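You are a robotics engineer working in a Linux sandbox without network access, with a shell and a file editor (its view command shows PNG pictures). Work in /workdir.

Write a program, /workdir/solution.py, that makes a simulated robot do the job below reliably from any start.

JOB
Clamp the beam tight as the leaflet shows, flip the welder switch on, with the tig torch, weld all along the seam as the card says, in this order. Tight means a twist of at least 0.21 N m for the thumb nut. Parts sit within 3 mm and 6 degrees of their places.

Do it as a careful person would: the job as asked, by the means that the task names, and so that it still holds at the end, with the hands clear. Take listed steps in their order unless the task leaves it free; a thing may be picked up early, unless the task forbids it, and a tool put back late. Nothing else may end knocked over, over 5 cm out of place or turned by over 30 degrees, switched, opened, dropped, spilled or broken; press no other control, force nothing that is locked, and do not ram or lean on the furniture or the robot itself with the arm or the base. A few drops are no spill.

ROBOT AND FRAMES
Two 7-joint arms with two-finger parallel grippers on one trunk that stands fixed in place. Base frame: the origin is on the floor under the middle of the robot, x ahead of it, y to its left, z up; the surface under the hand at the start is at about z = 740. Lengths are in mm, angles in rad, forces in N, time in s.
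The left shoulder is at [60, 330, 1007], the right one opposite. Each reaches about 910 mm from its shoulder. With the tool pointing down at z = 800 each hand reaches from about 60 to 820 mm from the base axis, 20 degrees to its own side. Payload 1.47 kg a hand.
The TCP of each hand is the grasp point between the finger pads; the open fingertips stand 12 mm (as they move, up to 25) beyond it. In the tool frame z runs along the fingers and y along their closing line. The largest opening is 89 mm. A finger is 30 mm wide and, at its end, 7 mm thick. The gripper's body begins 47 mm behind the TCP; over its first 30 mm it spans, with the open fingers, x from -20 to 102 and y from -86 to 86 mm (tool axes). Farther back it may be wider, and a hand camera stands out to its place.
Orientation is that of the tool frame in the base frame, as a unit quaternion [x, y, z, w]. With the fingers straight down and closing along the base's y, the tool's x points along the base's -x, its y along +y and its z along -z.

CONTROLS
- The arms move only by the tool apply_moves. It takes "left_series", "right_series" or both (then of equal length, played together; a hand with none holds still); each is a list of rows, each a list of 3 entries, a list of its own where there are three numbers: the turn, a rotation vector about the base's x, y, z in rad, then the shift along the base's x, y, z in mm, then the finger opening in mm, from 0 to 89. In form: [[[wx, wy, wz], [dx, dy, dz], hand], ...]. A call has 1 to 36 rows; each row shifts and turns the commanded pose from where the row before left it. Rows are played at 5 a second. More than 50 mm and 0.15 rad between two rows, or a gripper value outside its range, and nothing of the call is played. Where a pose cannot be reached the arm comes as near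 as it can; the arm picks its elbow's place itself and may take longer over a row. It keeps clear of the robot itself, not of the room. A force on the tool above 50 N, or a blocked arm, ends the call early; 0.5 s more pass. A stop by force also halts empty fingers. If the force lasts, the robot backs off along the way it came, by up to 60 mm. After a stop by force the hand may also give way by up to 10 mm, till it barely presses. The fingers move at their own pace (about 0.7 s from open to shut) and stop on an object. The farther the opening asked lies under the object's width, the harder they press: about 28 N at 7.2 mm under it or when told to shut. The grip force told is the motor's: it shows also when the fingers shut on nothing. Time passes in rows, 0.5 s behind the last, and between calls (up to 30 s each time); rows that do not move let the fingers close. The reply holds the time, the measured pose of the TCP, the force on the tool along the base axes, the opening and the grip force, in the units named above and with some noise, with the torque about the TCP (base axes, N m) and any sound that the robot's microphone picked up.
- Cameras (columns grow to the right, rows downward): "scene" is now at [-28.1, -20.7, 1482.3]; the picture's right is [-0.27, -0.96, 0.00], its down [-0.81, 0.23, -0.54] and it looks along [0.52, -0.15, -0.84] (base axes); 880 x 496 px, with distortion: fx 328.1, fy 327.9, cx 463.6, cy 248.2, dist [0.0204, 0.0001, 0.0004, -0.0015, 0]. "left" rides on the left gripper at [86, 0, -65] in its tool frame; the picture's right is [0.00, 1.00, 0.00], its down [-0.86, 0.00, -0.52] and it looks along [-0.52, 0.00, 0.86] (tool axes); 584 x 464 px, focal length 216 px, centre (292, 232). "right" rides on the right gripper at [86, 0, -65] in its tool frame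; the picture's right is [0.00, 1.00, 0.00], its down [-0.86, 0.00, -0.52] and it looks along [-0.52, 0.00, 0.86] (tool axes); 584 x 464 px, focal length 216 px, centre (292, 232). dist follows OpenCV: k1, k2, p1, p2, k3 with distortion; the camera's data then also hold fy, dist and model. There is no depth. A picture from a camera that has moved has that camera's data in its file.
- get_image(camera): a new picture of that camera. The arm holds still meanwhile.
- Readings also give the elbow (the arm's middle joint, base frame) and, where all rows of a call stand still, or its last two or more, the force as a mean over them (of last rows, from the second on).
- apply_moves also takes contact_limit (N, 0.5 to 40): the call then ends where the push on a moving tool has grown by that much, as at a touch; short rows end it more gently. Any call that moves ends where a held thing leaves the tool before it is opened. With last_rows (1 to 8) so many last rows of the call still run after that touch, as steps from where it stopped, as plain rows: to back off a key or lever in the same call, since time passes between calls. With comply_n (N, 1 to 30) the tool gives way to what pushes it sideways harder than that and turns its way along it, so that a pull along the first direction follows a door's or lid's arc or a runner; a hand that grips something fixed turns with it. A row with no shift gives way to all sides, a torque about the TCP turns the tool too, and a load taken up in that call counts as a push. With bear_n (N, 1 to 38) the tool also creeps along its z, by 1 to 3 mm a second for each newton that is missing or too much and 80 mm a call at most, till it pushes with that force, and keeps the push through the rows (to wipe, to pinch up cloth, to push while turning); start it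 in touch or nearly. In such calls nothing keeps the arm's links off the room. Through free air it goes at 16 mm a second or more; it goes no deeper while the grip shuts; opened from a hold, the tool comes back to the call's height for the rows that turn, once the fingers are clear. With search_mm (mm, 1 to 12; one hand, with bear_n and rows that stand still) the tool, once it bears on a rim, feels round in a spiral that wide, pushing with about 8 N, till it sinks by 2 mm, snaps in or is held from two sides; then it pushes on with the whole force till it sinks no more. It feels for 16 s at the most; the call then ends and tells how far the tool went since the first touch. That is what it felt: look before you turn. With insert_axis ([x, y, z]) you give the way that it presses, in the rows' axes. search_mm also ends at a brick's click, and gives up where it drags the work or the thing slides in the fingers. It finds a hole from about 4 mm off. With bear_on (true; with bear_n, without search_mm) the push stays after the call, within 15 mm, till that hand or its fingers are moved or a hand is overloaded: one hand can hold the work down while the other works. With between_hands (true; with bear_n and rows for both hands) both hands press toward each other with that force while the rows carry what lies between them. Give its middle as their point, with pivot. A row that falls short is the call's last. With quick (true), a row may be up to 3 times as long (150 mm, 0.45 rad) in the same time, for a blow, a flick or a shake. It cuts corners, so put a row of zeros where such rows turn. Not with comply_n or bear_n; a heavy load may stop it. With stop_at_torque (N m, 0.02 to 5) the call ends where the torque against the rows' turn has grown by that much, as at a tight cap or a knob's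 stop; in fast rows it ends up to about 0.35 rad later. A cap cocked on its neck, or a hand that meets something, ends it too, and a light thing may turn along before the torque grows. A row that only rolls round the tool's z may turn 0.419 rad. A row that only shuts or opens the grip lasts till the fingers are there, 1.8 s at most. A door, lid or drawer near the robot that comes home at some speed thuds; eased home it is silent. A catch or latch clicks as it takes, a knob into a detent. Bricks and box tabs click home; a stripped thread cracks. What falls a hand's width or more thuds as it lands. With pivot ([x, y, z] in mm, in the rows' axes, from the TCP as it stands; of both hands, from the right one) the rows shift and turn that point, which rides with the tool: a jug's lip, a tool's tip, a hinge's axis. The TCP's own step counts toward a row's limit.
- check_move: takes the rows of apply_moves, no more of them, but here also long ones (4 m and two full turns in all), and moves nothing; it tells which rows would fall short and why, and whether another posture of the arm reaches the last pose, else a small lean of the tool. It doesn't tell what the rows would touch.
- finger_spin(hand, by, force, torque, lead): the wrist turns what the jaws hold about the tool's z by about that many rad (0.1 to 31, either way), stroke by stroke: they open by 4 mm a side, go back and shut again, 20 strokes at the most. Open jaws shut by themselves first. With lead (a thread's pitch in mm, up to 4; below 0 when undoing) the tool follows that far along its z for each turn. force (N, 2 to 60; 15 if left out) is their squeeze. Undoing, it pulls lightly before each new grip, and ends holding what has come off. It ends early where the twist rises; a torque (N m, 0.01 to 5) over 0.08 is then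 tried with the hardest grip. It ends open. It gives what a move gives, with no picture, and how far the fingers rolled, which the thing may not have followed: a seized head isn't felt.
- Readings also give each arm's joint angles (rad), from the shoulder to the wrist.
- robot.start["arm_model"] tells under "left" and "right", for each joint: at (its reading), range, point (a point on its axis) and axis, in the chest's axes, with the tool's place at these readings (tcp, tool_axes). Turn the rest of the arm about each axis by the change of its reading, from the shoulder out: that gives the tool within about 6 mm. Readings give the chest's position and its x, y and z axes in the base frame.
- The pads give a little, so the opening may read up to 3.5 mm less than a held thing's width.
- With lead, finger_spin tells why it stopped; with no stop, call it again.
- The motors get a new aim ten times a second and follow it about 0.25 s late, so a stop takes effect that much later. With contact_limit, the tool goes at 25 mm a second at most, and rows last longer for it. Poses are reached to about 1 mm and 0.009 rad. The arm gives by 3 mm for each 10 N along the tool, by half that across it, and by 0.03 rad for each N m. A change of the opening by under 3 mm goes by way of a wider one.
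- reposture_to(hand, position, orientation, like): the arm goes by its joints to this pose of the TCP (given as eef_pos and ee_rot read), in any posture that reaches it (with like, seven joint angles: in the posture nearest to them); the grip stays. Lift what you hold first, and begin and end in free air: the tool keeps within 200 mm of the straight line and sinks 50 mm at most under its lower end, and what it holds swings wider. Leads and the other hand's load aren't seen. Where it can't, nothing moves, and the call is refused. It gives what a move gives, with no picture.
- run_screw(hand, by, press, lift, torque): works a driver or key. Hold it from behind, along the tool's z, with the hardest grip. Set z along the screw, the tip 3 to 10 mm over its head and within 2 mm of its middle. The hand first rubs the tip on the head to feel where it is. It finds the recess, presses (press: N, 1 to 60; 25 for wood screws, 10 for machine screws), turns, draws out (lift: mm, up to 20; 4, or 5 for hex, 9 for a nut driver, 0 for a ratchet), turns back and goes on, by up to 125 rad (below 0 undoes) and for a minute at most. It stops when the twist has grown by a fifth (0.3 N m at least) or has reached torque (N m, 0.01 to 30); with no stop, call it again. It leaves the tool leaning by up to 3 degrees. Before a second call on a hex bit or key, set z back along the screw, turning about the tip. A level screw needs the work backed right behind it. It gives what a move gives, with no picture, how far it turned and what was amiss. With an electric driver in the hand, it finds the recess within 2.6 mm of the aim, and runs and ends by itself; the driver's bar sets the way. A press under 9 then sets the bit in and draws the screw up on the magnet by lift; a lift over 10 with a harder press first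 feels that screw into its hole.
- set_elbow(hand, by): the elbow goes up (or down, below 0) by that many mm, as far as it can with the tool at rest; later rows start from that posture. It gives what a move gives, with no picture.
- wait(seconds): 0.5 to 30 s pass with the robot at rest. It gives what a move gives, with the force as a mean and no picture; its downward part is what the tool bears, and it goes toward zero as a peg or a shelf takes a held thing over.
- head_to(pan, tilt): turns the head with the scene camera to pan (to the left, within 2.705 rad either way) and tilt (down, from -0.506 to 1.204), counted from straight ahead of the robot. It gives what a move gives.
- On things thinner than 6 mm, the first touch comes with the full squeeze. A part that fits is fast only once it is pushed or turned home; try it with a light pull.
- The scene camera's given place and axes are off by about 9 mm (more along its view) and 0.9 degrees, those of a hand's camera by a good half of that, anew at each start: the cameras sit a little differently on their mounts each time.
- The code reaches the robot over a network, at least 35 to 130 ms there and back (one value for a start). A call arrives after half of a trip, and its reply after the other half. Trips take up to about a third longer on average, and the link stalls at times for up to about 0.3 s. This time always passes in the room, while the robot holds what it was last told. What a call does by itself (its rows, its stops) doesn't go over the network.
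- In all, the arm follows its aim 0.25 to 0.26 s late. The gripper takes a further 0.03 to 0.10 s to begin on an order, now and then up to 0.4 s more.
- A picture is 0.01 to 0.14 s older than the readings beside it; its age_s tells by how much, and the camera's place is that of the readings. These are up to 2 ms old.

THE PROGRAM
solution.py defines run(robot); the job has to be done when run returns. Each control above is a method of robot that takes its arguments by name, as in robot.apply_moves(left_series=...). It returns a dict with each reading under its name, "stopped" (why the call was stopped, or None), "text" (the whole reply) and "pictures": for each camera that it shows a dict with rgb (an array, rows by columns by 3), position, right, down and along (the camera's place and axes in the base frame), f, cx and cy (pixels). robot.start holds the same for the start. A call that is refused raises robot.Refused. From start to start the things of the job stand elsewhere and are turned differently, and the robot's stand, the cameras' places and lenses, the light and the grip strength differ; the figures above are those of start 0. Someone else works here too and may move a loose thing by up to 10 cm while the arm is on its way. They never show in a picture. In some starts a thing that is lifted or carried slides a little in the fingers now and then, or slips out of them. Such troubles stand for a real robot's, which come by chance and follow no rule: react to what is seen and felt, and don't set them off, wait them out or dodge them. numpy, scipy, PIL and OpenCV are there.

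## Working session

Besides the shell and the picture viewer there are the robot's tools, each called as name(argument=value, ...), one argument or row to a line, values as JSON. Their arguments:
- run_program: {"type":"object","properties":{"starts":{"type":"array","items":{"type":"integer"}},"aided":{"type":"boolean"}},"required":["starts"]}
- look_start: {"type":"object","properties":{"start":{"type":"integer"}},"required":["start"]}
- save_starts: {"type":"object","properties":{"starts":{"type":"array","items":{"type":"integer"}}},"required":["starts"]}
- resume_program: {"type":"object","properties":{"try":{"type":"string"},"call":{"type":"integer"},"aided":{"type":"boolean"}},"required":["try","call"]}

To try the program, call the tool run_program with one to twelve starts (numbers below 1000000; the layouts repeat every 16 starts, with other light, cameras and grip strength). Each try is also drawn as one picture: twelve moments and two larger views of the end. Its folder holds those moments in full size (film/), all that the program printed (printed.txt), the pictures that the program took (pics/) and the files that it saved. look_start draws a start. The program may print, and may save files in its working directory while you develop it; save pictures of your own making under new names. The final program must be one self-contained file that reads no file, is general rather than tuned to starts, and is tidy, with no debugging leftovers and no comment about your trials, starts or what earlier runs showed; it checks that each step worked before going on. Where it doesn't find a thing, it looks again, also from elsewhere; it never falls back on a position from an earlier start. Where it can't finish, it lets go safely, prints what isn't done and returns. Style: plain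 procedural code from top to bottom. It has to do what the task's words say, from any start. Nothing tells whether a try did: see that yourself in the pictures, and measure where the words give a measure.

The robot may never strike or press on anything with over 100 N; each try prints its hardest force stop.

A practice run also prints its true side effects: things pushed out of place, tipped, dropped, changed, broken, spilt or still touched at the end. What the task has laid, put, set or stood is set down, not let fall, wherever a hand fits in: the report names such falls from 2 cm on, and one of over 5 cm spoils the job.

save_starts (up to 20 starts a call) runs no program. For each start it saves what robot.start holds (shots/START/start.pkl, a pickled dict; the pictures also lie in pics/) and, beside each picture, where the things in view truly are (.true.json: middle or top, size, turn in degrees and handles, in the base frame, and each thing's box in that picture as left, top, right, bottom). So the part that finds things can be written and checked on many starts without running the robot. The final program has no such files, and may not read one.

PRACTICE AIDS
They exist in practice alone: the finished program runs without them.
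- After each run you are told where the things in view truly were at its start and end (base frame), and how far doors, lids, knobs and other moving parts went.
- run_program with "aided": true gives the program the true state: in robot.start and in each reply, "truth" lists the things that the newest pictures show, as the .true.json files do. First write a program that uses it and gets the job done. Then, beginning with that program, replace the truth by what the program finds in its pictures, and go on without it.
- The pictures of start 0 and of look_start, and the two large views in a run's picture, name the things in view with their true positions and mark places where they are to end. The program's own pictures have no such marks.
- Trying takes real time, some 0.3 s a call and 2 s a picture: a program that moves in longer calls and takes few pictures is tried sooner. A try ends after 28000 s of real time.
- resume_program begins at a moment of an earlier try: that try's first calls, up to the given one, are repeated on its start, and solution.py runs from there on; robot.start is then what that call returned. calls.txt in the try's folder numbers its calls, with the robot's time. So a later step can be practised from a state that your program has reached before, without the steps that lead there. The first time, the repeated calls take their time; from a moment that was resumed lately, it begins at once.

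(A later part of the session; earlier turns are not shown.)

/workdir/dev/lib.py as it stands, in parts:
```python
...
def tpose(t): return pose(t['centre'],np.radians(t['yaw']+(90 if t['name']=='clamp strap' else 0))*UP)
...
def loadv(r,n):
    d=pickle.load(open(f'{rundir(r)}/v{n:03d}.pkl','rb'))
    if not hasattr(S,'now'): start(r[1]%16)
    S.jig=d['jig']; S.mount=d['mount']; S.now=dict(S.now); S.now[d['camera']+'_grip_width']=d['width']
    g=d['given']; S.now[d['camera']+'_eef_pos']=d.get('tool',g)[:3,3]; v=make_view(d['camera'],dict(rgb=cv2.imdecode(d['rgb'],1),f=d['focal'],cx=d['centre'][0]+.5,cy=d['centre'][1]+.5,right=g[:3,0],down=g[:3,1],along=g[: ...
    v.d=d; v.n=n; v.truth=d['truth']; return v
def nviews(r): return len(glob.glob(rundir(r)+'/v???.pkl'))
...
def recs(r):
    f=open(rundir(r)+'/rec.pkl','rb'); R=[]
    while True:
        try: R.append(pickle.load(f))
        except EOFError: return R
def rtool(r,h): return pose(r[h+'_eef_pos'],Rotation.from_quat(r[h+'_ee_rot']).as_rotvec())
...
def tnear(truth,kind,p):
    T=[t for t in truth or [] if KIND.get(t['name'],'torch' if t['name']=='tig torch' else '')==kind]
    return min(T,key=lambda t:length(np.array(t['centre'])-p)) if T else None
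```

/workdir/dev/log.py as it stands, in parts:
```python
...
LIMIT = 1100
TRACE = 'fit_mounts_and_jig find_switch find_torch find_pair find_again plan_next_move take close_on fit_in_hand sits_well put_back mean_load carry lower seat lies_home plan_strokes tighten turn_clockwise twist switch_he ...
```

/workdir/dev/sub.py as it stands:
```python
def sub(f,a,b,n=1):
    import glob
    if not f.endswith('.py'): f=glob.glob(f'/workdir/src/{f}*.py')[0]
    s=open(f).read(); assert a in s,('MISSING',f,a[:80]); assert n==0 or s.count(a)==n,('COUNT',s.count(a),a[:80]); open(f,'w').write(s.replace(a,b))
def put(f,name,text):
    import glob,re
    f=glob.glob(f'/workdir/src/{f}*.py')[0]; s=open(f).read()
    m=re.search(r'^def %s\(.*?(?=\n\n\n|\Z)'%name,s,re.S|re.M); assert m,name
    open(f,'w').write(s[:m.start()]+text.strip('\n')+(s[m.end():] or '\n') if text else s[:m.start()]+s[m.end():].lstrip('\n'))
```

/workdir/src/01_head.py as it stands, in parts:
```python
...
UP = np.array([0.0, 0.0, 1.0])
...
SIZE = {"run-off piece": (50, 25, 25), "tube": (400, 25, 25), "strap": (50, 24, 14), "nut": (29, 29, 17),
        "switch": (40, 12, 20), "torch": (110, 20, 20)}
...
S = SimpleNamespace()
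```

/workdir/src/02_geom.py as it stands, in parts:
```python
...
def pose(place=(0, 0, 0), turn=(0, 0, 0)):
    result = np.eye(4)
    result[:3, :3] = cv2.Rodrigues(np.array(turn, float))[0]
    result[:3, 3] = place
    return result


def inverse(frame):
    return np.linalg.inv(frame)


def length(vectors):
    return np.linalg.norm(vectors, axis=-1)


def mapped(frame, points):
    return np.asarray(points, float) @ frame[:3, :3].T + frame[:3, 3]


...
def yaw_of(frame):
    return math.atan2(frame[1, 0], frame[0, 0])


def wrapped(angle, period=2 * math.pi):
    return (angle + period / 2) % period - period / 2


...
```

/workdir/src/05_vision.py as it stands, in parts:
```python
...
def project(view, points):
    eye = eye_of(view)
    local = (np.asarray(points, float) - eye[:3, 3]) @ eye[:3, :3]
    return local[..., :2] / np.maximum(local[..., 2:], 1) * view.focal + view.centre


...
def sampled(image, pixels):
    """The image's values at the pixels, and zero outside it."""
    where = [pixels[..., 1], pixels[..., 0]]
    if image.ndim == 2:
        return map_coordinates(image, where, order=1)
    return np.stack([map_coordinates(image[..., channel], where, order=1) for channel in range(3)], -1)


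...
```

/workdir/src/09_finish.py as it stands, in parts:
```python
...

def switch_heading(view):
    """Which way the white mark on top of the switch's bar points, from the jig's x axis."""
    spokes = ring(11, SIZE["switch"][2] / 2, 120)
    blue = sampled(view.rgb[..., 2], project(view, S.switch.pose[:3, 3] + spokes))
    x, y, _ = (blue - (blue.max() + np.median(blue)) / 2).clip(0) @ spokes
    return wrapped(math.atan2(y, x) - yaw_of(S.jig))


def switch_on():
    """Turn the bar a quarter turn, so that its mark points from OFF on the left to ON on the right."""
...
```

View /workdir/v/a.png

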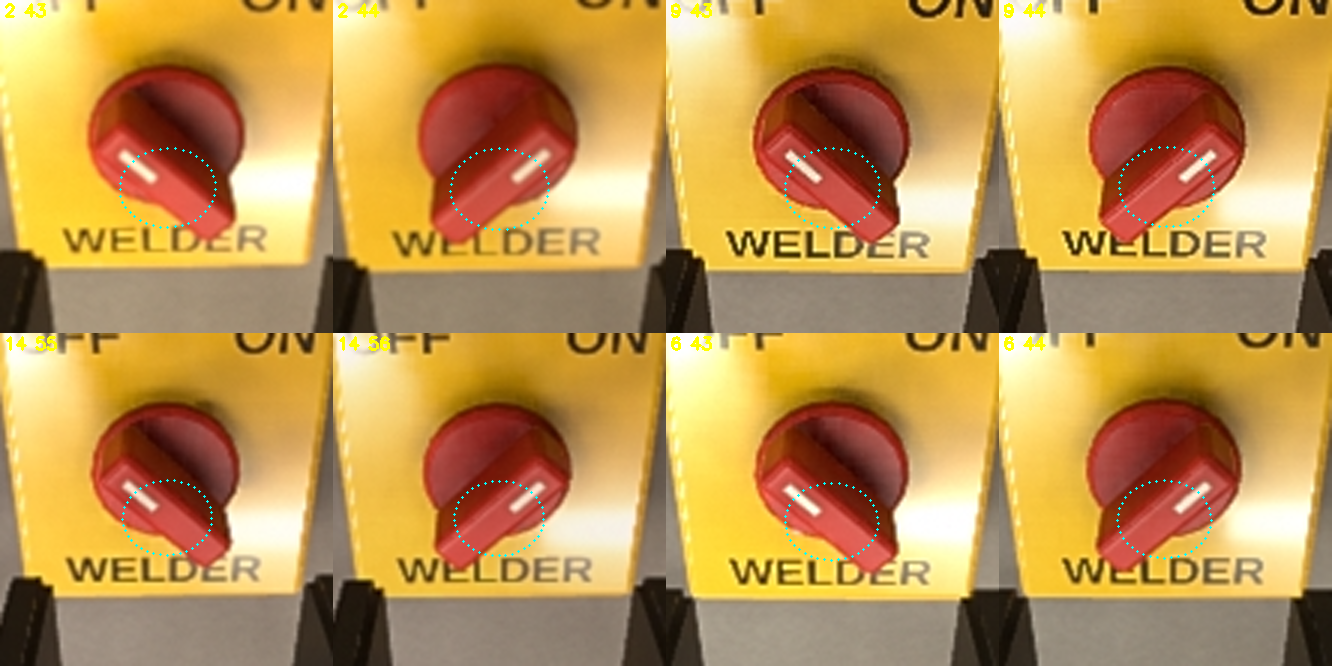

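```bash
cd /workdir/dev && cat > t.py <<'E'
from sub import *
put('09','switch_heading','''
def switch_heading(view):
    """Which way the white line on top of the switch's bar points, from the jig's x axis."""
    lines = np.array([[(x, y, SIZE["switch"][2] / 2) for x in range(8, 16)] for y in (0, -3.5, 3.5)])
    headings = np.radians(np.arange(-180, 180, 2))
    points = np.array([mapped(pose(S.switch.pose[:3, 3], (yaw_of(S.jig) + heading) * UP), lines) for heading in headings])
    blue = sampled(view.rgb[..., 2], project(view, points)).mean(2)
    return headings[gaussian_filter1d(blue[:, 0] - blue[:, 1:].max(1), 2, mode="wrap").argmax()]
''')
from lib import *
for s in (0,1,2,4,6,9,10,11,14):
    o=[]
    for n in range(40,nviews((13,s))):
        v=loadv((13,s),n)
        if v.d['stack']==[] :
            S.switch=SimpleNamespace(pose=[p for p in v.d['parts'] if p['kind']=='switch'][0]['pose']); o.append(round(np.degrees(switch_heading(v))))
    print(s,o)
E
python3 t.py; cd ..; echo == 3; dev/lg 13 3 190 | sed -n '/plan_next_move {strap/,$p'; echo == 13;  dev/lg 13 13 170 | sed -n '/plan_next_move {nut/,$p' | head -70
```

```text
0 [46, -48]
1 [46, -42]
2 [46, -46, -48, -48]
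4 [48, -46]
6 [46, -46]
9 [48, -50, -48, -48]
10 [46, -48]
11 [46, -46]
14 [44, -46, -48, -48]
== 3
 245.6  plan_next_move {strap <-56.3 319.0 7.0|143.7>} <42.0 0.0 44.0|-0.0> ->  
 259.3   close_on  -> True 
 259.3  take  -> True 
 264.0  carry  <42.0 0.0 44.0|180.0> -> True 
 265.1   fit_in_hand  V27 -> [<5.3 0.1 24.9|-0.0 0.0 2.6> 0.99] 
 265.1  sits_well  -> True 
 269.0    #173 r11 CONTACT F [0.2, 0.3, 0.9] T [0.01, -0.03, 0.03] w 24.2 at [37.71 -0.89 82.6 ]
 287.2    #174 ['the left tool went since the first touch: [-1.1, 0.0, -2.0] F [-1.6, 2.8, 5.9] T [0.0, 0.13, 0.06] w 24.2 at [36.51 -0.49 67.8 ] q [ 0.32  0.87 -0.02  1.23  0.    1.04  0.3 
 289.3    #176 r3 CONTACT F [1.4, 2.0, 1.7] T [0.04, 0.04, 0.05] w 24.2 at [36.51 -0.59 67.7 ]
 306.5    #177 ['the left tool went since the first touch: [-0.2, 0.4, -0.3] F [3.4, 9.0, 4.2] T [0.21, -0.01, 0.22] w 24.2 at [36.21 -0.19 67.4 ] q [ 0.32  0.87 -0.02  1.23 -0.01  1.04  0.2
 308.6    #179 r3 CONTACT F [1.1, 1.3, 0.7] T [0.0, 0.04, 0.04] w 24.2 at [36.21 -0.29 67.5 ]
 325.8    #180 ['the left tool went since the first touch: [-0.1, -0.1, -0.6] F [6.9, 0.7, 2.5] T [0.01, -0.03, 0.01] w 24.2 at [36.41 -0.29 66.8 ] q [ 0.32  0.86 -0.02  1.24 -0.    1.02  0.
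 328.0    #182 r4 CONTACT F [1.5, 0.1, 1.1] T [-0.02, 0.02, 0.0] w 24.2 at [36.41 -0.09 66.9 ]
 328.0   lower  31.00 2.50 -> True 
 328.0  seat  -> True 
 331.5  lies_home  <42.0 0.0 44.0|-0.0> -> True 
 331.5  plan_next_move {strap <-188.5 435.5 7.0|125.6>} <-42.0 0.0 44.0|-0.0> ->  
 344.3   close_on  -> True 
 344.3  take  -> True 
 348.2   #198 r10 the held thing left the tool F [0.0, -2.3, 0.1] T [0.21, -0.03, -0.04] w 0.1 at [-110.09  210.31   66.5 ] q [-0.08  0.32  0.06  2.14 -0.04  0.69 -0.47]
 348.2  carry  <-42.0 0.0 44.0|180.0> -> False 
 350.6  put_back  -> None 
 357.7  find_again {strap <47.6 -20.8 19.0|-0.3>} -> None 
== 13
 513.4  plan_next_move {nut <85.5 444.3 8.5|0.0>} <42.0 0.0 66.5|0.0> ->  
 527.5   close_on  -> True 
 527.5  take  -> True 
 533.3  carry  <42.0 0.0 66.5|150.0> -> True 
 534.5   fit_in_hand  V60 -> [<-4.8 -0.2 22.2|0.0 -0.0 0.9> 0.73] 
 534.5  sits_well  -> False 
 539.4   carry  <85.8 444.2 8.5|150.0> -> True 
 545.2  put_back  -> None 
 552.6  find_again {nut <85.3 444.9 8.5|0.0>} -> None 
 552.6  plan_next_move {nut <85.3 444.9 8.5|0.0>} <42.0 0.0 66.5|0.0> ->  
 562.2   close_on  -> True 
 562.2  take  -> True 
 568.3  carry  <42.0 0.0 66.5|150.0> -> True 
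 569.5   fit_in_hand  V65 -> [<-2.7 -0.0 23.2|0.0 0.0 -0.0> 0.65] 
 569.5  sits_well  -> False 
 574.3   carry  <85.3 444.4 8.5|150.0> -> True 
 578.0   #376 r14 CONTACT F [0.2, -0.3, -0.1] T [0.0, -0.02, 0.01] w 27.4 at [ 85.6  445.46  28.6 ]
 580.6  put_back  -> None 
 588.8  find_again {nut <86.0 445.5 8.5|0.0>} -> None 
 588.8  plan_next_move {nut <86.0 445.5 8.5|0.0>} <42.0 0.0 66.5|0.0> ->  
 598.6   close_on  -> True 
 598.6  take  -> True 
 604.0  carry  <42.0 0.0 66.5|150.0> -> True 
 605.1   fit_in_hand  V70 -> [<-5.3 -0.0 22.4|0.0 -0.0 0.9> 0.71] 
 605.1  sits_well  -> False 
 610.0   carry  <86.1 445.3 8.5|150.0> -> True 
 615.9  put_back  -> None 
 623.2  find_again {nut <82.7 445.5 8.5|0.0>} -> None 
 623.2  plan_next_move {nut <82.7 445.5 8.5|0.0>} <42.0 0.0 66.5|0.0> ->  
 632.7   close_on  -> True 
 632.7  take  -> True 
 638.1  carry  <42.0 0.0 66.5|150.0> -> True 
 639.2   fit_in_hand  V75 -> [<-4.2 -0.1 23.9|0.0 -0.0 0.4> 0.70] 
 639.2  sits_well  -> False 
 644.0   carry  <82.9 445.4 8.5|150.0> -> True 
 647.7   #422 r15 CONTACT F [1.2, -0.1, 0.6] T [0.0, -0.04, 0.02] w 27.4 at [ 83.3  444.66  28.5 ]
 650.5  put_back  -> None 
 657.9  find_again {nut <82.2 444.9 8.5|0.0>} -> None 
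 657.9  plan_next_move {nut <82.2 444.9 8.5|0.0>} <42.0 0.0 66.5|0.0> ->  
 667.6   close_on  -> True 
 667.6  take  -> True 
 673.4  carry  <42.0 0.0 66.5|150.0> -> True 
 674.5   fit_in_hand  V80 -> [<-4.7 -0.0 22.7|-0.0 -0.0 -0.6> 0.66] 
 674.5  sits_well  -> False 
 679.3   carry  <82.2 444.6 8.5|150.0> -> True 
 683.2   #445 r15 CONTACT F [0.5, 0.1, 0.0] T [-0.02, 0.03, -0.01] w 27.6 at [ 82.6  444.46  28.  ]
 685.6  put_back  -> None 
 693.0  find_again {nut <81.9 445.4 8.5|0.0>} -> None 
 693.0  plan_next_move {nut <81.9 445.4 8.5|0.0>} <42.0 0.0 66.5|0.0> ->  
 702.3   close_on  -> True 
 702.3  take  -> True 
 707.7  carry  <42.0 0.0 66.5|150.0> -> True 
 708.8   fit_in_hand  V85 -> [<-4.1 0.0 22.9|0.0 -0.0 0.1> 0.73] 
 708.8  sits_well  -> False 
 713.6   carry  <81.7 444.9 8.5|150.0> -> True 
 717.3   #468 r14 CONTACT F [-1.0, -0.9, 0.1] T [0.04, -0.02, 0.01] w 27.5 at [ 82.5  444.46  28.  ]
 719.7  put_back  -> None 
 727.1  find_again {nut <81.9 445.0 8.5|0.0>} -> None 
 727.1  plan_next_move {nut <81.9 445.0 8.5|0.0>} <42.0 0.0 66.5|0.0> ->  
 736.8   close_on  -> True 
 736.8  take  -> True 
 742.3  carry  <42.0 0.0 66.5|150.0> -> True 
 743.5   fit_in_hand  V90 -> [<-4.3 0.1 23.5|-0.0 0.0 0.2> 0.73] 
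 743.5  sits_well  -> False 
 748.2    #490 r16 the held thing left the tool F [0.1, 2.6, 0.8] T [-0.24, 0.06, 0.03] w 0.2 at [ 78.4  399.36  66.4 ] q [ 0.34  0.44 -0.26  1.96  0.15  0.76 -0.52]
 748.2   carry  <82.0 444.7 8.5|150.0> -> False 
 750.9  put_back  -> None 
 758.1  find_again {nut <67.0 276.0 8.5|0.0>} -> None 
 758.1  plan_next_move {nut <67.0 276.0 8.5|0.0>} <42.0 0.0 66.5|0.0> ->  
 767.9   close_on  -> True 
```

```bash
cd /workdir; for s in 13 14 1; do echo == $s; dev/lg 13 $s 130 | sed -n '/plan_next_move/,/plan_strokes/p' | grep -v "CONTACT\|close_on  -> True\|take  -> True\|seat  -> True\|mean_load\|^ \[\|lower .* True\|sits_well  -> True\|carry .*True" | head -62; done
```

```text
== 13
  84.3  plan_next_move {run-off piece <-146.5 292.6 12.5|-3.5>} <0.0 -213.4 24.5|0.0> ->  
 115.4   fit_in_hand  V19 -> [<7.6 -0.3 19.7|0.2 -0.0 11.6> 0.81] 
 115.4  sits_well  -> False 
 126.8  put_back  -> None 
 143.2  find_again {run-off piece <-145.2 294.5 12.5|176.8>} -> None (cpu 2.2)
 143.2  plan_next_move {run-off piece <-145.2 294.5 12.5|176.8>} <0.0 -213.4 24.5|0.0> ->  
 168.3   #103 r19 the held thing left the tool F [0.1, -0.7, 0.4] T [-0.01, -0.01, 0.02] w 0.2 at [   0.8  -213.64   75.4 ] q [ 0.
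 168.3  carry  <0.0 -213.4 24.5|-180.0> -> False 
 170.7  put_back  -> None 
 178.5  find_again {run-off piece <-30.8 -65.0 24.5|-2.8>} -> None (cpu 2.6)
 178.5  plan_next_move {run-off piece <-30.8 -65.0 24.5|-2.8>} <0.0 -213.4 24.5|0.0> ->  
 194.3   fit_in_hand  V28 -> [<4.3 1.2 39.8|-0.4 0.0 4.4> 0.33] 
 194.3  sits_well  -> False 
 197.2  put_back  -> None 
 204.9  find_again {run-off piece <-3.1 -176.9 24.5|23.8>} -> None (cpu 2.5)
 204.9  plan_next_move {run-off piece <-3.1 -176.9 24.5|23.8>} <0.0 -213.4 24.5|0.0> ->  
 222.4   fit_in_hand  V33 -> [<9.5 -0.6 17.5|0.1 -0.0 11.4> 0.76] 
 222.4  sits_well  -> False 
 230.0  put_back  -> None 
 238.0  find_again {run-off piece <-1.4 -177.4 24.5|23.5>} -> None (cpu 2.6)
 238.0  plan_next_move {run-off piece <-1.4 -177.4 24.5|23.5>} <0.0 -213.4 24.5|0.0> ->  
 255.8   fit_in_hand  V38 -> [<1.2 -0.1 30.2|-0.0 0.0 3.1> 0.91] 
 266.9  lies_home  <0.0 -213.4 24.5|0.0> -> True 
 266.9  plan_next_move {run-off piece <73.5 372.8 12.5|112.5>} <0.0 213.4 24.5|0.0> ->  
 288.2   fit_in_hand  V42 -> [<-1.0 -0.0 29.5|-0.2 0.0 1.7> 0.94] 
 294.6    #198 ['the left tool went since the first touch: [-0.7, 1.6, -10.4]', 'stopped in row 2 (left hand): it sank and bears a
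 304.3  lies_home  <0.0 213.4 24.5|0.0> -> True 
 304.3  plan_next_move {tube <-124.2 -44.3 12.5|-89.7>} <13.0 0.0 24.5|90.0> ->  
 318.5   #215 r1 the held thing left the tool F [0.8, 0.7, -0.2] T [-0.05, 0.01, -0.05] w 0.4 at [-121.9   -17.44   79.9 ] q [ 0.8
 318.5  carry  <13.0 0.0 24.5|90.0> -> False 
 320.9  put_back  -> None 
 331.5  find_again {tube <-33.1 581.3 12.5|0.8>} -> None 
 331.5  plan_next_move {tube <-33.1 581.3 12.5|0.8>} <13.0 0.0 24.5|90.0> ->  
 343.8   close_on  -> False 
 343.8  take  -> False 
 351.5  find_again {tube <-245.7 76.4 12.5|90.1>} -> None 
 351.5  plan_next_move {tube <-245.7 76.4 12.5|90.1>} <13.0 0.0 24.5|90.0> ->  
 364.1   close_on  -> False 
 364.1  take  -> False 
 373.2  find_again {tube <-124.3 -43.8 12.5|-89.5>} -> None 
 373.2  plan_next_move {tube <-124.3 -43.8 12.5|-89.5>} <13.0 0.0 24.5|90.0> ->  
 412.3  lies_home  <13.0 0.0 24.5|90.0> -> True 
 412.3  plan_next_move {tube <-196.7 -67.6 12.5|-89.0>} <-12.4 0.0 36.5|90.0> ->  
 451.7  lies_home  <-12.4 0.0 24.5|90.0> -> True 
 451.7  plan_next_move {strap <133.4 97.3 7.0|101.9>} <42.0 0.0 44.0|0.0> ->  
 468.3   fit_in_hand  V52 -> [<3.8 -0.1 23.2|-0.1 -0.0 -0.5> 0.82] 
 477.7  lies_home  <42.0 0.0 44.0|0.0> -> True 
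 477.7  plan_next_move {strap <-134.8 491.4 7.0|157.6>} <-42.0 -0.0 44.0|0.0> ->  
 496.9   fit_in_hand  V56 -> [<-2.6 0.2 24.7|-0.3 -0.1 -10.7> 0.84] 
 507.5    #330 ['the left tool went since the first touch: [0.6, 1.6, -13.9]', 'stopped in row 2 (left hand): it sank and bears ag
 513.4  lies_home  <-42.0 -0.0 44.0|0.0> -> True 
 513.4  plan_next_move {nut <85.5 444.3 8.5|0.0>} <42.0 0.0 66.5|0.0> ->  
 534.5   fit_in_hand  V60 -> [<-4.8 -0.2 22.2|0.0 -0.0 0.9> 0.73] 
 534.5  sits_well  -> False 
 545.2  put_back  -> None 
 552.6  find_again {nut <85.3 444.9 8.5|0.0>} -> None 
 552.6  plan_next_move {nut <85.3 444.9 8.5|0.0>} <42.0 0.0 66.5|0.0> ->  
 569.5   fit_in_hand  V65 -> [<-2.7 -0.0 23.2|0.0 0.0 -0.0> 0.65] 
 569.5  sits_well  -> False 
 580.6  put_back  -> None 
 588.8  find_again {nut <86.0 445.5 8.5|0.0>} -> None 
 588.8  plan_next_move {nut <86.0 445.5 8.5|0.0>} <42.0 0.0 66.5|0.0> ->  
== 14
  75.8  plan_next_move {run-off piece <-145.0 240.6 12.5|7.2>} <0.0 -213.4 24.5|0.0> ->  
  98.0   fit_in_hand  V19 -> [<-1.1 0.1 29.2|0.0 -0.0 1.6> 0.90] 
 109.4  lies_home  <0.0 -213.4 24.5|0.0> -> True 
 109.4  plan_next_move {run-off piece <-183.6 412.2 12.5|-2.2>} <-0.0 213.4 24.5|0.0> ->  
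 124.0   #89 r3 the held thing left the tool F [-0.9, -1.2, -0.3] T [0.05, 0.02, -0.05] w 0.0 at [-152.61  380.95   79.5 ] q [-0.2
 124.0  carry  <-0.0 213.4 24.5|-180.0> -> False 
 126.3  put_back  -> None 
 133.9  find_again {run-off piece <-171.0 406.6 12.5|4.2>} -> None (cpu 2.2)
 133.9  plan_next_move {run-off piece <-171.0 406.6 12.5|4.2>} <-0.0 213.4 24.5|0.0> ->  
 150.8   fit_in_hand  V27 -> [<-1.8 -0.1 28.7|-0.1 0.0 0.7> 0.87] 
 162.5  lies_home  <-0.0 213.4 24.5|0.0> -> True 
 162.5  plan_next_move {tube <-125.3 1.2 12.5|-86.6>} <13.0 0.0 24.5|90.0> ->  
 203.5  lies_home  <13.0 0.0 24.5|90.0> -> True 
 203.5  plan_next_move {tube <-206.3 55.7 12.5|-88.8>} <-12.4 0.0 36.5|90.0> ->  
 239.7  lies_home  <-12.4 0.0 24.5|90.0> -> True 
 239.7  plan_next_move {strap <-4.2 385.5 7.0|15.3>} <42.0 0.0 44.0|0.0> ->  
 257.1   fit_in_hand  V31 -> [<4.0 0.0 21.7|0.1 -0.0 0.2> 0.96] 
 265.9  lies_home  <42.0 0.0 44.0|0.0> -> True 
 265.9  plan_next_move {strap <-127.2 351.4 7.0|3.7>} <-42.0 0.0 44.0|0.0> ->  
 284.4   fit_in_hand  V35 -> [<-3.5 0.0 20.9|0.1 -0.0 0.1> 0.93] 
 293.5    #202 ['the left tool went since the first touch: [-0.8, 0.7, -13.9]', 'stopped in row 2 (left hand): it sank and bears a
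 299.2  lies_home  <-42.0 0.0 44.0|0.0> -> True 
 299.2  plan_next_move {nut <-46.3 318.7 8.5|0.0>} <42.0 0.0 66.5|0.0> ->  
 317.1   fit_in_hand  V39 -> [<-2.9 0.1 21.5|-0.0 0.0 1.1> 0.62] 
 323.5  lies_home  <42.0 0.0 66.5|0.0> -> True 
 323.5  plan_next_move {nut <126.0 338.2 8.5|0.0>} <-42.0 0.0 66.5|0.0> ->  
 340.6   fit_in_hand  V43 -> [<-3.2 -0.0 22.3|0.0 -0.0 0.1> 0.64] 
 340.6  sits_well  -> False 
 351.2  put_back  -> None 
 358.2  find_again {nut <26.4 -30.8 45.5|0.0>} -> None 
 358.2  plan_next_move {nut <26.4 -30.8 45.5|0.0>} <-42.0 0.0 66.5|0.0> ->  
 363.8  take  -> False 
 374.7  find_again {nut <126.6 338.5 8.5|0.0>} -> None 
 374.7  plan_next_move {nut <126.6 338.5 8.5|0.0>} <-42.0 0.0 66.5|0.0> ->  
 391.7   fit_in_hand  V51 -> [<-3.0 0.0 22.3|0.0 -0.0 0.4> 0.71] 
 398.7  lies_home  <-42.0 0.0 66.5|0.0> -> True 
 398.7   plan_strokes {nut <-42.0 0.0 66.5|0.0>} ->  
 571.2  plan_next_move {switch <-65.0 -439.9 58.0|0.0>} <-65.0 -439.9 58.0|0.0> ->  
 581.3  switch_heading V55 -> 0.78 
 594.5   #378 ['heard: click', 'stopped in row 34 (right hand): TORQUE F [-0.2, -0.9, 1.8] T [0.3, 0.35, 0.18] w 11.7 at [ -64.81 
 594.5  turn_clockwise right [ 450.12 -409.7   798.  ] 1.69 0.05 0.30 -> 1.57 
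 599.9  switch_heading V56 -> -1.42 
 609.6  close_on  -> False 
 613.5  switch_heading V57 -> -1.62 
 623.2  close_on  -> False 
 628.7  switch_heading V58 -> -1.53 
 638.2  close_on  -> False 
== 1
  72.3  plan_next_move {run-off piece <-112.6 235.3 12.5|115.9>} <-0.0 -213.4 24.5|0.0> ->  
  94.6   fit_in_hand  V19 -> [<7.0 -0.3 21.5|0.1 -0.0 10.3> 0.74] 
  94.6  sits_well  -> False 
 105.2  put_back  -> None 
 114.0  find_again {run-off piece <-111.0 233.9 12.5|116.0>} -> None (cpu 2.0)
 114.0  plan_next_move {run-off piece <-111.0 233.9 12.5|116.0>} <-0.0 -213.4 24.5|0.0> ->  
 130.2   fit_in_hand  V24 -> [<5.4 -0.3 22.6|0.1 -0.0 10.3> 0.80] 
 130.2  sits_well  -> False 
 140.9  put_back  -> None 
 149.7  find_again {run-off piece <-110.8 233.9 12.5|115.4>} -> None (cpu 2.3)
 149.7  plan_next_move {run-off piece <-110.8 233.9 12.5|115.4>} <-0.0 -213.4 24.5|0.0> ->  
 166.5   fit_in_hand  V29 -> [<-0.3 0.1 29.2|-0.1 0.0 1.9> 0.88] 
 179.2  lies_home  <-0.0 -213.4 24.5|0.0> -> True 
 179.2  plan_next_move {run-off piece <-157.7 460.9 12.5|109.5>} <0.0 213.4 24.5|0.0> ->  
 198.3   fit_in_hand  V33 -> [<-1.6 -0.1 28.5|-0.2 0.0 1.1> 0.92] 
 210.4  lies_home  <0.0 213.4 24.5|0.0> -> True 
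 210.4  plan_next_move {tube <-133.4 -23.6 12.5|-87.2>} <13.0 0.0 24.5|90.0> ->  
 251.3  lies_home  <13.0 0.0 24.5|90.0> -> True 
 251.3  plan_next_move {tube <-190.4 -54.9 12.5|88.6>} <-12.4 0.0 36.5|90.0> ->  
 290.2  lies_home  <-12.4 0.0 24.5|90.0> -> True 
 290.2  plan_next_move {strap <-121.1 345.8 7.0|-31.5>} <42.0 0.0 44.0|0.0> ->  
 309.9   fit_in_hand  V37 -> [<5.5 0.1 22.0|-0.1 -0.0 -0.1> 1.00] 
 318.9  lies_home  <42.0 0.0 44.0|0.0> -> True 
 318.9  plan_next_move {strap <116.9 486.8 7.0|-29.1>} <-42.0 0.0 44.0|0.0> ->  
 340.7   fit_in_hand  V41 -> [<-5.3 -0.0 21.8|0.3 0.0 -0.3> 0.96] 
 348.2    #223 ['the left tool went since the first touch: [0.3, -0.5, -13.9]', 'stopped in row 2 (left hand): it sank and bears a
 354.4  lies_home  <-42.0 0.0 44.0|0.0> -> True 
 354.4  plan_next_move {nut <152.5 238.6 8.5|0.0>} <42.0 0.0 66.5|0.0> ->  
 370.9   fit_in_hand  V45 -> [<-0.9 0.0 19.4|0.0 0.0 -0.5> 0.63] 
 377.5  lies_home  <42.0 0.0 66.5|0.0> -> True 
 377.5  plan_next_move {nut <-8.3 310.1 8.5|0.0>} <-42.0 0.0 66.5|0.0> ->  
 393.6   fit_in_hand  V49 -> [<-0.7 0.2 20.0|0.0 -0.0 0.4> 0.71] 
 400.4  lies_home  <-42.0 0.0 66.5|0.0> -> True 
 400.4   plan_strokes {nut <42.0 0.0 66.5|0.0>} ->  
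 581.9  plan_next_move {switch <-64.9 -440.2 58.0|0.0>} <-64.9 -440.2 58.0|0.0> ->  
 587.7  switch_heading V53 -> 0.82 
 601.6   #363 ['heard: click', 'stopped in row 35 (left hand): TORQUE F [-1.3, -0.7, 1.3] T [0.3, 0.31, 0.08] w 12.2 at [ -65.05 -
 601.6  turn_clockwise left [ 400.02 -210.11  798.  ] 1.73 0.05 0.30 -> 1.61 
 607.0  switch_heading V54 -> -0.74 
 607.0  plan_weld ->  
 622.0    fit_in_hand  V57 -> [<-3.1 0.1 18.4|-0.0> 0.77] 
 699.0  run_bead  198.50 -200.50 -> None 
 704.0    fit_in_hand  V58 -> [<-3.1 0.1 18.3|0.0 0.0 -0.0> 0.69] 
 711.6  put_torch_back  -> None 
 720.7  unwelded_stretches -> [] 
```

```bash
cd /workdir; dev/lg 13 12 150 | sed -n '/plan_next_move/,$p' | grep -v "CONTACT\|close_on  -> True\|take  -> True\|seat  -> True\|mean_load\|^ \[\|lower .* True\|sits_well  -> True\|carry .*True" | head -100
```

```text
  85.7  plan_next_move {run-off piece <-201.9 350.0 12.5|137.8>} <0.0 -213.4 24.5|-0.0> ->  (cpu 1.8)
 111.1   fit_in_hand  V19 -> [<-4.5 -0.0 30.9|0.1 0.0 -30.0> 0.86] 
 117.1  plan_next_move {run-off piece <0.0 -62.0 24.5|-0.0>} <0.0 -213.4 24.5|-0.0> ->  
 138.8   fit_in_hand  V22 -> [<3.6 0.2 31.8|-0.1 0.0 21.8> 0.93] 
 150.4  lies_home  <0.0 -213.4 24.5|-0.0> -> True 
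 150.4  plan_next_move {run-off piece <112.3 167.2 12.5|129.2>} <0.0 213.4 24.5|-0.0> ->  (cpu 1.6)
 175.8   fit_in_hand  V26 -> [<9.5 -0.0 29.8|-0.2 0.1 50.5> 0.98] 
 181.5  plan_next_move {run-off piece <0.0 168.0 24.5|90.0>} <0.0 213.4 24.5|-0.0> ->  
 195.5   fit_in_hand  V29 -> [<3.3 -0.1 31.6|-0.1 0.0 21.2> 0.93] 
 206.9  lies_home  <0.0 213.4 24.5|-0.0> -> True 
 206.9  plan_next_move {tube <-117.5 -3.0 12.5|-88.9>} <13.0 0.0 24.5|90.0> ->  
 245.8  lies_home  <13.0 0.0 24.5|90.0> -> True 
 245.8  plan_next_move {tube <-176.6 -41.1 12.5|88.1>} <-12.4 0.0 36.5|90.0> ->  
 288.9  lies_home  <-12.4 0.0 24.5|90.0> -> True 
 288.9  plan_next_move {strap <-185.0 203.0 7.0|134.0>} <42.0 0.0 44.0|-0.0> ->  
 312.1   fit_in_hand  V33 -> [<-9.9 -0.1 26.5|-0.0 -0.0 -30.7> 0.98] 
 321.2  lies_home  <42.0 0.0 44.0|-0.0> -> True 
 321.2  plan_next_move {strap <-66.7 295.4 7.0|11.5>} <-42.0 0.0 44.0|-0.0> ->  
 340.2   fit_in_hand  V37 -> [<-4.0 0.0 24.1|0.1 -0.0 10.1> 0.98] 
 349.3  lies_home  <-42.0 0.0 44.0|-0.0> -> True 
 349.3  plan_next_move {nut <4.9 286.9 8.5|0.0>} <42.0 0.0 66.5|-0.0> ->  
 364.9   fit_in_hand  V41 -> [<3.8 -0.2 24.2|-0.0 0.0 31.5> 0.51] 
 371.2  lies_home  <42.0 0.0 66.5|-0.0> -> True 
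 371.2  plan_next_move {nut <-148.7 452.5 8.5|0.0>} <-42.0 0.0 66.5|-0.0> ->  
 389.1   fit_in_hand  V45 -> [<2.1 -0.2 22.1|0.0 -0.0 11.2> 0.56] 
 395.7  lies_home  <-42.0 0.0 66.5|-0.0> -> True 
 395.7   plan_strokes {nut <42.0 0.0 66.5|-0.0>} ->  
 406.4   turn_clockwise left [806.92  29.95 806.5 ] 1.18 0.14 0.16 1.25 -> 1.18 
 413.4   turn_clockwise left [806.92  29.95 806.5 ] 1.18 0.14 0.16 1.25 -> 1.18 
 420.4   turn_clockwise left [806.92  29.95 806.5 ] 1.18 0.14 0.16 1.25 -> 1.18 
 427.4   turn_clockwise left [806.92  29.95 806.5 ] 1.18 0.14 0.16 1.25 -> 1.18 
 434.3   turn_clockwise left [806.92  29.95 806.5 ] 1.18 0.14 0.16 1.25 -> 1.18 
 441.1   turn_clockwise left [806.92  29.95 806.5 ] 1.18 0.14 0.16 1.25 -> 1.18 
 448.0   turn_clockwise left [806.92  29.95 806.5 ] 1.18 0.14 0.16 1.25 -> 1.18 
 455.7   turn_clockwise left [806.92  29.95 806.5 ] 1.18 0.14 0.16 1.25 -> 1.18 
 463.7   turn_clockwise left [806.92  29.95 806.5 ] 1.18 0.14 0.16 1.25 -> 1.18 
 470.9   turn_clockwise left [806.92  29.95 806.5 ] 1.18 0.14 0.16 1.25 -> 1.18 
 477.9   turn_clockwise left [806.92  29.95 806.5 ] 1.18 0.14 0.16 1.25 -> 1.18 
 484.8   turn_clockwise left [806.92  29.95 806.5 ] 1.18 0.14 0.16 1.25 -> 1.18 
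 492.5   turn_clockwise left [806.92  29.95 806.5 ] 1.18 0.14 0.16 1.25 -> 1.18 
 499.4   turn_clockwise left [806.92  29.95 806.5 ] 1.18 0.14 0.16 1.25 -> 1.18 
 507.0   turn_clockwise left [806.92  29.95 806.5 ] 1.18 0.14 0.16 1.25 -> 1.18 
 514.3   turn_clockwise left [806.92  29.95 806.5 ] 1.18 0.14 0.16 1.25 -> 1.18 
 521.7   turn_clockwise left [806.92  29.95 806.5 ] 1.18 0.14 0.16 1.25 -> 1.18 
 529.3   turn_clockwise left [806.92  29.95 806.5 ] 1.18 0.14 0.16 1.25 -> 1.18 
 536.2   turn_clockwise left [806.92  29.95 806.5 ] 1.18 0.14 0.16 1.25 -> 1.18 
 543.4   turn_clockwise left [806.92  29.95 806.5 ] 1.18 0.14 0.16 1.25 -> 1.18 
 551.2   turn_clockwise left [806.92  29.95 806.5 ] 1.18 0.14 0.16 1.25 -> 1.18 
 558.2   turn_clockwise left [806.92  29.95 806.5 ] 1.18 0.14 0.16 1.25 -> 1.18 
 565.3   turn_clockwise left [806.92  29.95 806.5 ] 1.18 0.14 0.16 1.25 -> 1.18 
 572.1   turn_clockwise left [806.92  29.95 806.5 ] 1.18 0.14 0.16 1.25 -> 1.18 
 579.1   turn_clockwise left [806.92  29.95 806.5 ] 1.18 0.14 0.16 1.25 -> 1.18 
 585.9   turn_clockwise left [806.92  29.95 806.5 ] 1.18 0.14 0.16 1.25 -> 1.18 
 592.8   turn_clockwise left [806.92  29.95 806.5 ] 1.18 0.14 0.16 1.25 -> 1.18 
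 600.2   turn_clockwise left [806.92  29.95 806.5 ] 1.18 0.14 0.16 1.25 -> 1.18 
 607.0   turn_clockwise left [806.92  29.95 806.5 ] 1.18 0.14 0.16 1.25 -> 1.18 
 613.8   turn_clockwise left [806.92  29.95 806.5 ] 1.18 0.14 0.16 1.25 -> 1.18 
 620.6   turn_clockwise left [806.92  29.95 806.5 ] 1.18 0.14 0.16 1.25 -> 1.18 
 627.4   turn_clockwise left [806.92  29.95 806.5 ] 1.18 0.14 0.16 1.25 -> 1.18 
 633.3    #409 r4 TORQUE F [0.8, 0.7, -0.6] T [0.19, 0.08, -0.17] w 27.7 at [37.68  0.62 83.5 ] q [ 0.46  1.05 -0.1   1.05 -0.09  0.54  0.34]
 633.3   turn_clockwise left [806.92  29.95 806.5 ] 1.18 0.14 0.16 1.25 -> 0.36 
 645.3   turn_clockwise left [806.92  29.95 806.5 ] 1.18 0.04 0.42 -> 1.18 
 650.9    #417 r3 TORQUE F [-0.2, -0.3, -0.1] T [0.17, 0.01, 0.0] w 27.5 at [36.38 -0.58 82.5 ] q [ 0.57  1.11 -0.27  0.96 -0.09  0.65  0.68]
 650.9   turn_clockwise left [806.92  29.95 806.5 ] 1.18 0.14 0.16 1.25 -> 0.09 
 662.0   turn_clockwise left [806.92  29.95 806.5 ] 1.18 0.04 0.42 -> 1.18 
 667.5    #425 r3 TORQUE F [-0.8, -0.2, 0.6] T [-0.03, 0.07, -0.06] w 27.8 at [37.68 -0.18 82.7 ] q [ 0.56  1.1  -0.25  0.96 -0.09  0.64  0.62]
 667.5   turn_clockwise left [806.92  29.95 806.5 ] 1.18 0.14 0.16 1.25 -> 0.12 
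 679.0   turn_clockwise left [806.92  29.95 806.5 ] 1.18 0.04 0.42 -> 1.18 
 684.6    #433 r3 TORQUE F [0.7, 1.0, 0.0] T [-0.1, 0.01, -0.01] w 28.2 at [38.68 -0.08 82.7 ] q [ 0.55  1.09 -0.23  0.98 -0.09  0.61  0.57]
 684.6   turn_clockwise left [806.92  29.95 806.5 ] 1.18 0.14 0.16 1.25 -> 0.17 
 695.4   turn_clockwise left [806.92  29.95 806.5 ] 1.18 0.04 0.42 -> 1.18 
 701.2    #441 r2 TORQUE F [1.8, -0.5, -0.2] T [0.08, -0.05, -0.26] w 27.7 at [37.48 -0.18 82.4 ] q [ 0.55  1.09 -0.23  0.98 -0.09  0.62  0.58]
 701.2   turn_clockwise left [806.92  29.95 806.5 ] 1.18 0.14 0.16 1.25 -> 0.16 
 712.6   turn_clockwise left [806.92  29.95 806.5 ] 1.18 0.04 0.42 -> 1.18 
 718.2    #449 r4 TORQUE F [1.6, -0.6, -0.7] T [-0.02, -0.03, 0.03] w 27.5 at [37.78  0.02 83.3 ] q [ 0.54  1.08 -0.21  1.01 -0.09  0.58  0.53]
 718.2   turn_clockwise left [806.92  29.95 806.5 ] 1.18 0.14 0.16 1.25 -> 0.21 
 729.6   turn_clockwise left [806.92  29.95 806.5 ] 1.18 0.04 0.42 -> 1.18 
 735.2    #457 r4 TORQUE F [0.8, -1.4, -0.2] T [0.12, -0.03, 0.02] w 27.9 at [37.38  0.22 82.4 ] q [ 0.53  1.07 -0.2   1.02 -0.07  0.57  0.5 ]
 735.2   turn_clockwise left [806.92  29.95 806.5 ] 1.18 0.14 0.16 1.25 -> 0.22 
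 746.9   turn_clockwise left [806.92  29.95 806.5 ] 1.18 0.04 0.42 -> 1.18 
 752.6    #465 r2 TORQUE F [-1.5, 1.7, 2.0] T [0.0, -0.01, -0.2] w 27.6 at [36.18 -0.08 83.1 ] q [ 0.54  1.07 -0.22  1.01 -0.08  0.59  0.54]
 752.6   turn_clockwise left [806.92  29.95 806.5 ] 1.18 0.14 0.16 1.25 -> 0.20 
 763.5   turn_clockwise left [806.92  29.95 806.5 ] 1.18 0.04 0.42 -> 1.18 
 769.0    #473 r2 TORQUE F [0.3, 1.0, -0.4] T [0.05, -0.02, -0.23] w 28.6 at [38.08 -0.68 81.9 ] q [ 0.59  1.15 -0.3   0.88 -0.08  0.72  0.74]
 769.0   turn_clockwise left [806.92  29.95 806.5 ] 1.18 0.14 0.16 1.25 -> 0.02 
 780.2   turn_clockwise left [806.92  29.95 806.5 ] 1.18 0.04 0.42 -> 1.18 
 787.1    #481 r3 TORQUE F [2.0, 1.5, 0.1] T [0.14, -0.07, -0.25] w 27.8 at [36.78  0.02 82.2 ] q [ 0.52  1.08 -0.19  1.01 -0.08  0.59  0.5 ]
 787.1   turn_clockwise left [806.92  29.95 806.5 ] 1.18 0.14 0.16 1.25 -> 0.23 
 799.4   turn_clockwise left [806.92  29.95 806.5 ] 1.18 0.04 0.42 -> 1.18 
 804.7    #489 r2 TORQUE F [2.5, -0.5, 0.2] T [0.13, 0.02, -0.19] w 28.3 at [38.08 -0.68 82.6 ] q [ 0.59  1.15 -0.3   0.88 -0.08  0.72  0.74]
 804.7   turn_clockwise left [806.92  29.95 806.5 ] 1.18 0.14 0.16 1.25 -> 0.03 
 816.6   turn_clockwise left [806.92  29.95 806.5 ] 1.18 0.04 0.42 -> 1.18 
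 821.8    #497 r2 TORQUE F [2.0, -1.0, 0.0] T [0.07, 0.0, -0.12] w 28.1 at [37.88 -0.68 82.8 ] q [ 0.59  1.15 -0.3   0.87 -0.08  0.72  0.76]
 821.8   turn_clockwise left [806.92  29.95 806.5 ] 1.18 0.14 0.16 1.25 -> 0.01 
 832.9   turn_clockwise left [806.92  29.95 806.5 ] 1.18 0.04 0.42 -> 1.18 
 838.1    #505 r2 TORQUE F [1.5, -0.8, 0.3] T [0.08, -0.01, -0.13] w 28.3 at [36.58 -0.98 82.8 ] q [ 0.59  1.14 -0.3   0.9  -0.08  0.71  0.75]
 838.1   turn_clockwise left [806.92  29.95 806.5 ] 1.18 0.14 0.16 1.25 -> 0.02 
 849.5   turn_clockwise left [806.92  29.95 806.5 ] 1.18 0.04 0.42 -> 1.18 
 855.5    #513 r3 TORQUE F [-1.5, 0.4, 0.3] T [-0.02, -0.05, -0.24] w 28.1 at [37.18  0.52 82.5 ] q [ 0.49  1.06 -0.15  1.05 -0.08  0.54  0.41]
 855.5   turn_clockwise left [806.92  29.95 806.5 ] 1.18 0.14 0.16 1.25 -> 0.30 
```

```bash
cd /workdir/dev && cat > t.py <<'E'
from lib import *
for s in (12,0,1,2,4,6,9,10,11,14):
    R=recs((13,s)); o=[]
    for r in R:
        k=r['k']
        if 'tighten' in r['stack'] and 'stop_at_torque' in k and (k['stop_at_torque']>0.3 or r['r']['stopped']):
            h='left' if 'left_series' in k else 'right'; x=r['r']
            o.append('%s%s%.2f'%('S' if k['stop_at_torque']>0.3 else 'f','!' if x['stopped'] else '',-x[h+'_wrist_torque'][2])); g=x[h+'_grip_force']; z=rtool(x,h)[2,2]
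    print(s,g,round(np.degrees(np.arccos(-z))),' '.join(o))
r=R[100]; print(r['r'].keys()); print(r['r']['truth'][:2])
E
python3 t.py
```

```text
12 20.6 30 f!0.17 S-0.31 f!-0.00 S-0.35 f!0.06 S-0.26 f!0.01 S-0.18 f!0.26 S-0.06 f!-0.03 S-0.04 f!-0.02 S-0.07 f!0.20 S-0.02 f!0.23 S-0.12 f!0.25 S-0.11 f!0.19 S-0.14 f!0.12 S-0.08 f!0.13 S-0.07 f!0.24 S-0.09 f!0.02 S!0.07 S-0.19 f!-0.04 S!-0.07 S-0.19 f!0.11 S-0.18 f!0.08 S-0.17 f!0.13 S-0.17 f!-0.06 S-0.24 f!0.01 S-0.22 f!0.06 S-0.15 f!0.15 S-0.26 f!0.08 S-0.23 f!0.05 S-0.20 f!0.02 S-0.29 f!-0.02
0 28.2 0 f!0.07 S!0.27 S!0.12 f!-0.06 S!0.09 S!0.13
1 26.0 0 f!0.23 S!-0.01 S!0.15 f!0.09 S!0.03 S!0.17
2 24.8 0 f!0.12 S!0.06 S!0.08 f!0.12 S-0.21 f!0.25 S!0.09 S!0.10
4 28.2 0 f!0.09 S!0.25 S!0.09 f!0.16 S!0.13 S!0.13
6 28.4 0 f!0.12 S!0.06 S!0.19 f!0.09 S!0.13 S!0.07
9 22.5 0 f!0.15 S!0.18 S!0.17 f!0.08 S!0.06 S!0.18
10 28.3 0 f!0.14 S!0.06 S!0.20 f!0.03 S!0.09 S!0.13
11 28.4 0 f!0.06 S!0.10 S!0.21 f!0.14 S!0.01 S!0.18
14 27.8 0 f!0.04 S!-0.00 S!0.18 f!0.21 S!0.04 S!0.20
dict_keys(['stopped', 'time', 'left_eef_pos', 'left_ee_rot', 'left_wrist_force', 'left_wrist_torque', 'left_grip_width', 'left_grip_force', 'left_joint angles', 'left_elbow', 'right_eef_pos', 'right_ee_rot', 'right_wrist_force', 'right_wrist_torque', 'right_grip_width', 'right_grip_force', 'right_joint angles', 'right_elbow', "left joints allow a turn about the tool's z of", 'chest position', 'chest axes', 'head pan, tilt', 'truth'])
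[{'name': 'long box tube', 'centre': [307.0, 86.0, 752.0], 'size': [400.0, 25.0, 25.0], 'yaw': -89.0, 'tilt': 0, 'foot_top_z': [740.0, 765.0]}, {'name': 'run-off piece', 'centre': [515.0, 244.0, 764.0], 'size': [50.0, 25.0, 25.0], 'yaw': 0.0, 'tilt': 0, 'foot_top_z': [752.0, 777.0]}]
```

```bash
cd /workdir/dev && cat > slide.py <<'E'
from lib import *
run=int(sys.argv[1])
for d in sorted(glob.glob('/workdir/runs/%03d_start*'%run)):
    s=int(d.split('start')[1]); R=recs((run,s)); cur=None; out=[]
    for r in R:
        if not r['held'] or r['held'][0]=='switch' or 'tighten' in r['stack']:
            if cur: out.append(cur)
            cur=None; continue
        kind,h,g=r['held']; x=r['r']; T=rtool(x,h); nom=T@inverse(g)
        if abs(x[h+'_grip_width']-SIZE[kind][1])>3.5: continue
        t=tnear(x.get('truth'),kind,nom[:3,3])
        if t is None: continue
        e=mapped(inverse(nom),t['centre']); yw=np.degrees(wrapped(yaw_of(tpose(t))-yaw_of(nom),np.pi))
        cur=cur or [kind,[]]; cur[1].append((r['n'],r['stack'][-1] if r['stack'] else '',e,yw))
    for kind,L in out:
        L=[l for l in L if length(l[2])<60]
        E=np.array([l[2] for l in L]); 
        if len(E)<2: continue
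        j=length(np.diff(E,axis=0))
        if j.max()>2.2: i=j.argmax(); print(s,kind,len(L),'first',E[0],'jump at',L[i+1][:2],E[i],'->',E[i+1],'last',E[-1],'yaw %.0f %.0f'%(L[i][3],L[i+1][3]))
E
python3 slide.py 13
```

```text
13 run-off piece 9 first [-1.44 -0.21 -0.67] jump at (168, 'carry') [-1.43  0.21  0.33] -> [-1.59 -0.31 -1.88] last [-0.89  0.66 -1.08] yaw -0 -0
13 nut 7 first [ 0.53 -0.54  1.46] jump at (352, 'carry') [ 0.57 -0.4   0.46] -> [ 0.77 -0.31  6.66] last [ 1.43 -0.25  6.65] yaw -18 -15
14 run-off piece 2 first [ 0.21 -0.46 -0.76] jump at (88, 'carry') [ 0.21 -0.46 -0.76] -> [ -9.54   6.85 -30.44] last [ -9.54   6.85 -30.44] yaw -0 9
3 run-off piece 12 first [-0.25 -0.3  -0.65] jump at (74, 'carry') [-0.5   0.14 -0.15] -> [ 0.54  0.04 -2.45] last [ 0.13  0.48 -1.75] yaw 0 -0
3 strap 15 first [ 0.62  0.44 -0.56] jump at (169, 'carry') [ 0.28  0.33 -0.75] -> [ 0.2  -0.16 -4.03] last [ 0.95 -0.12 -2.15] yaw 0 0
4 tube 12 first [-0.45 -0.42  0.44] jump at (133, 'seat') [-0.32  0.17  0.22] -> [-0.2  -0.59 -3.02] last [-0.37  0.07 -3.04] yaw 0 0
```

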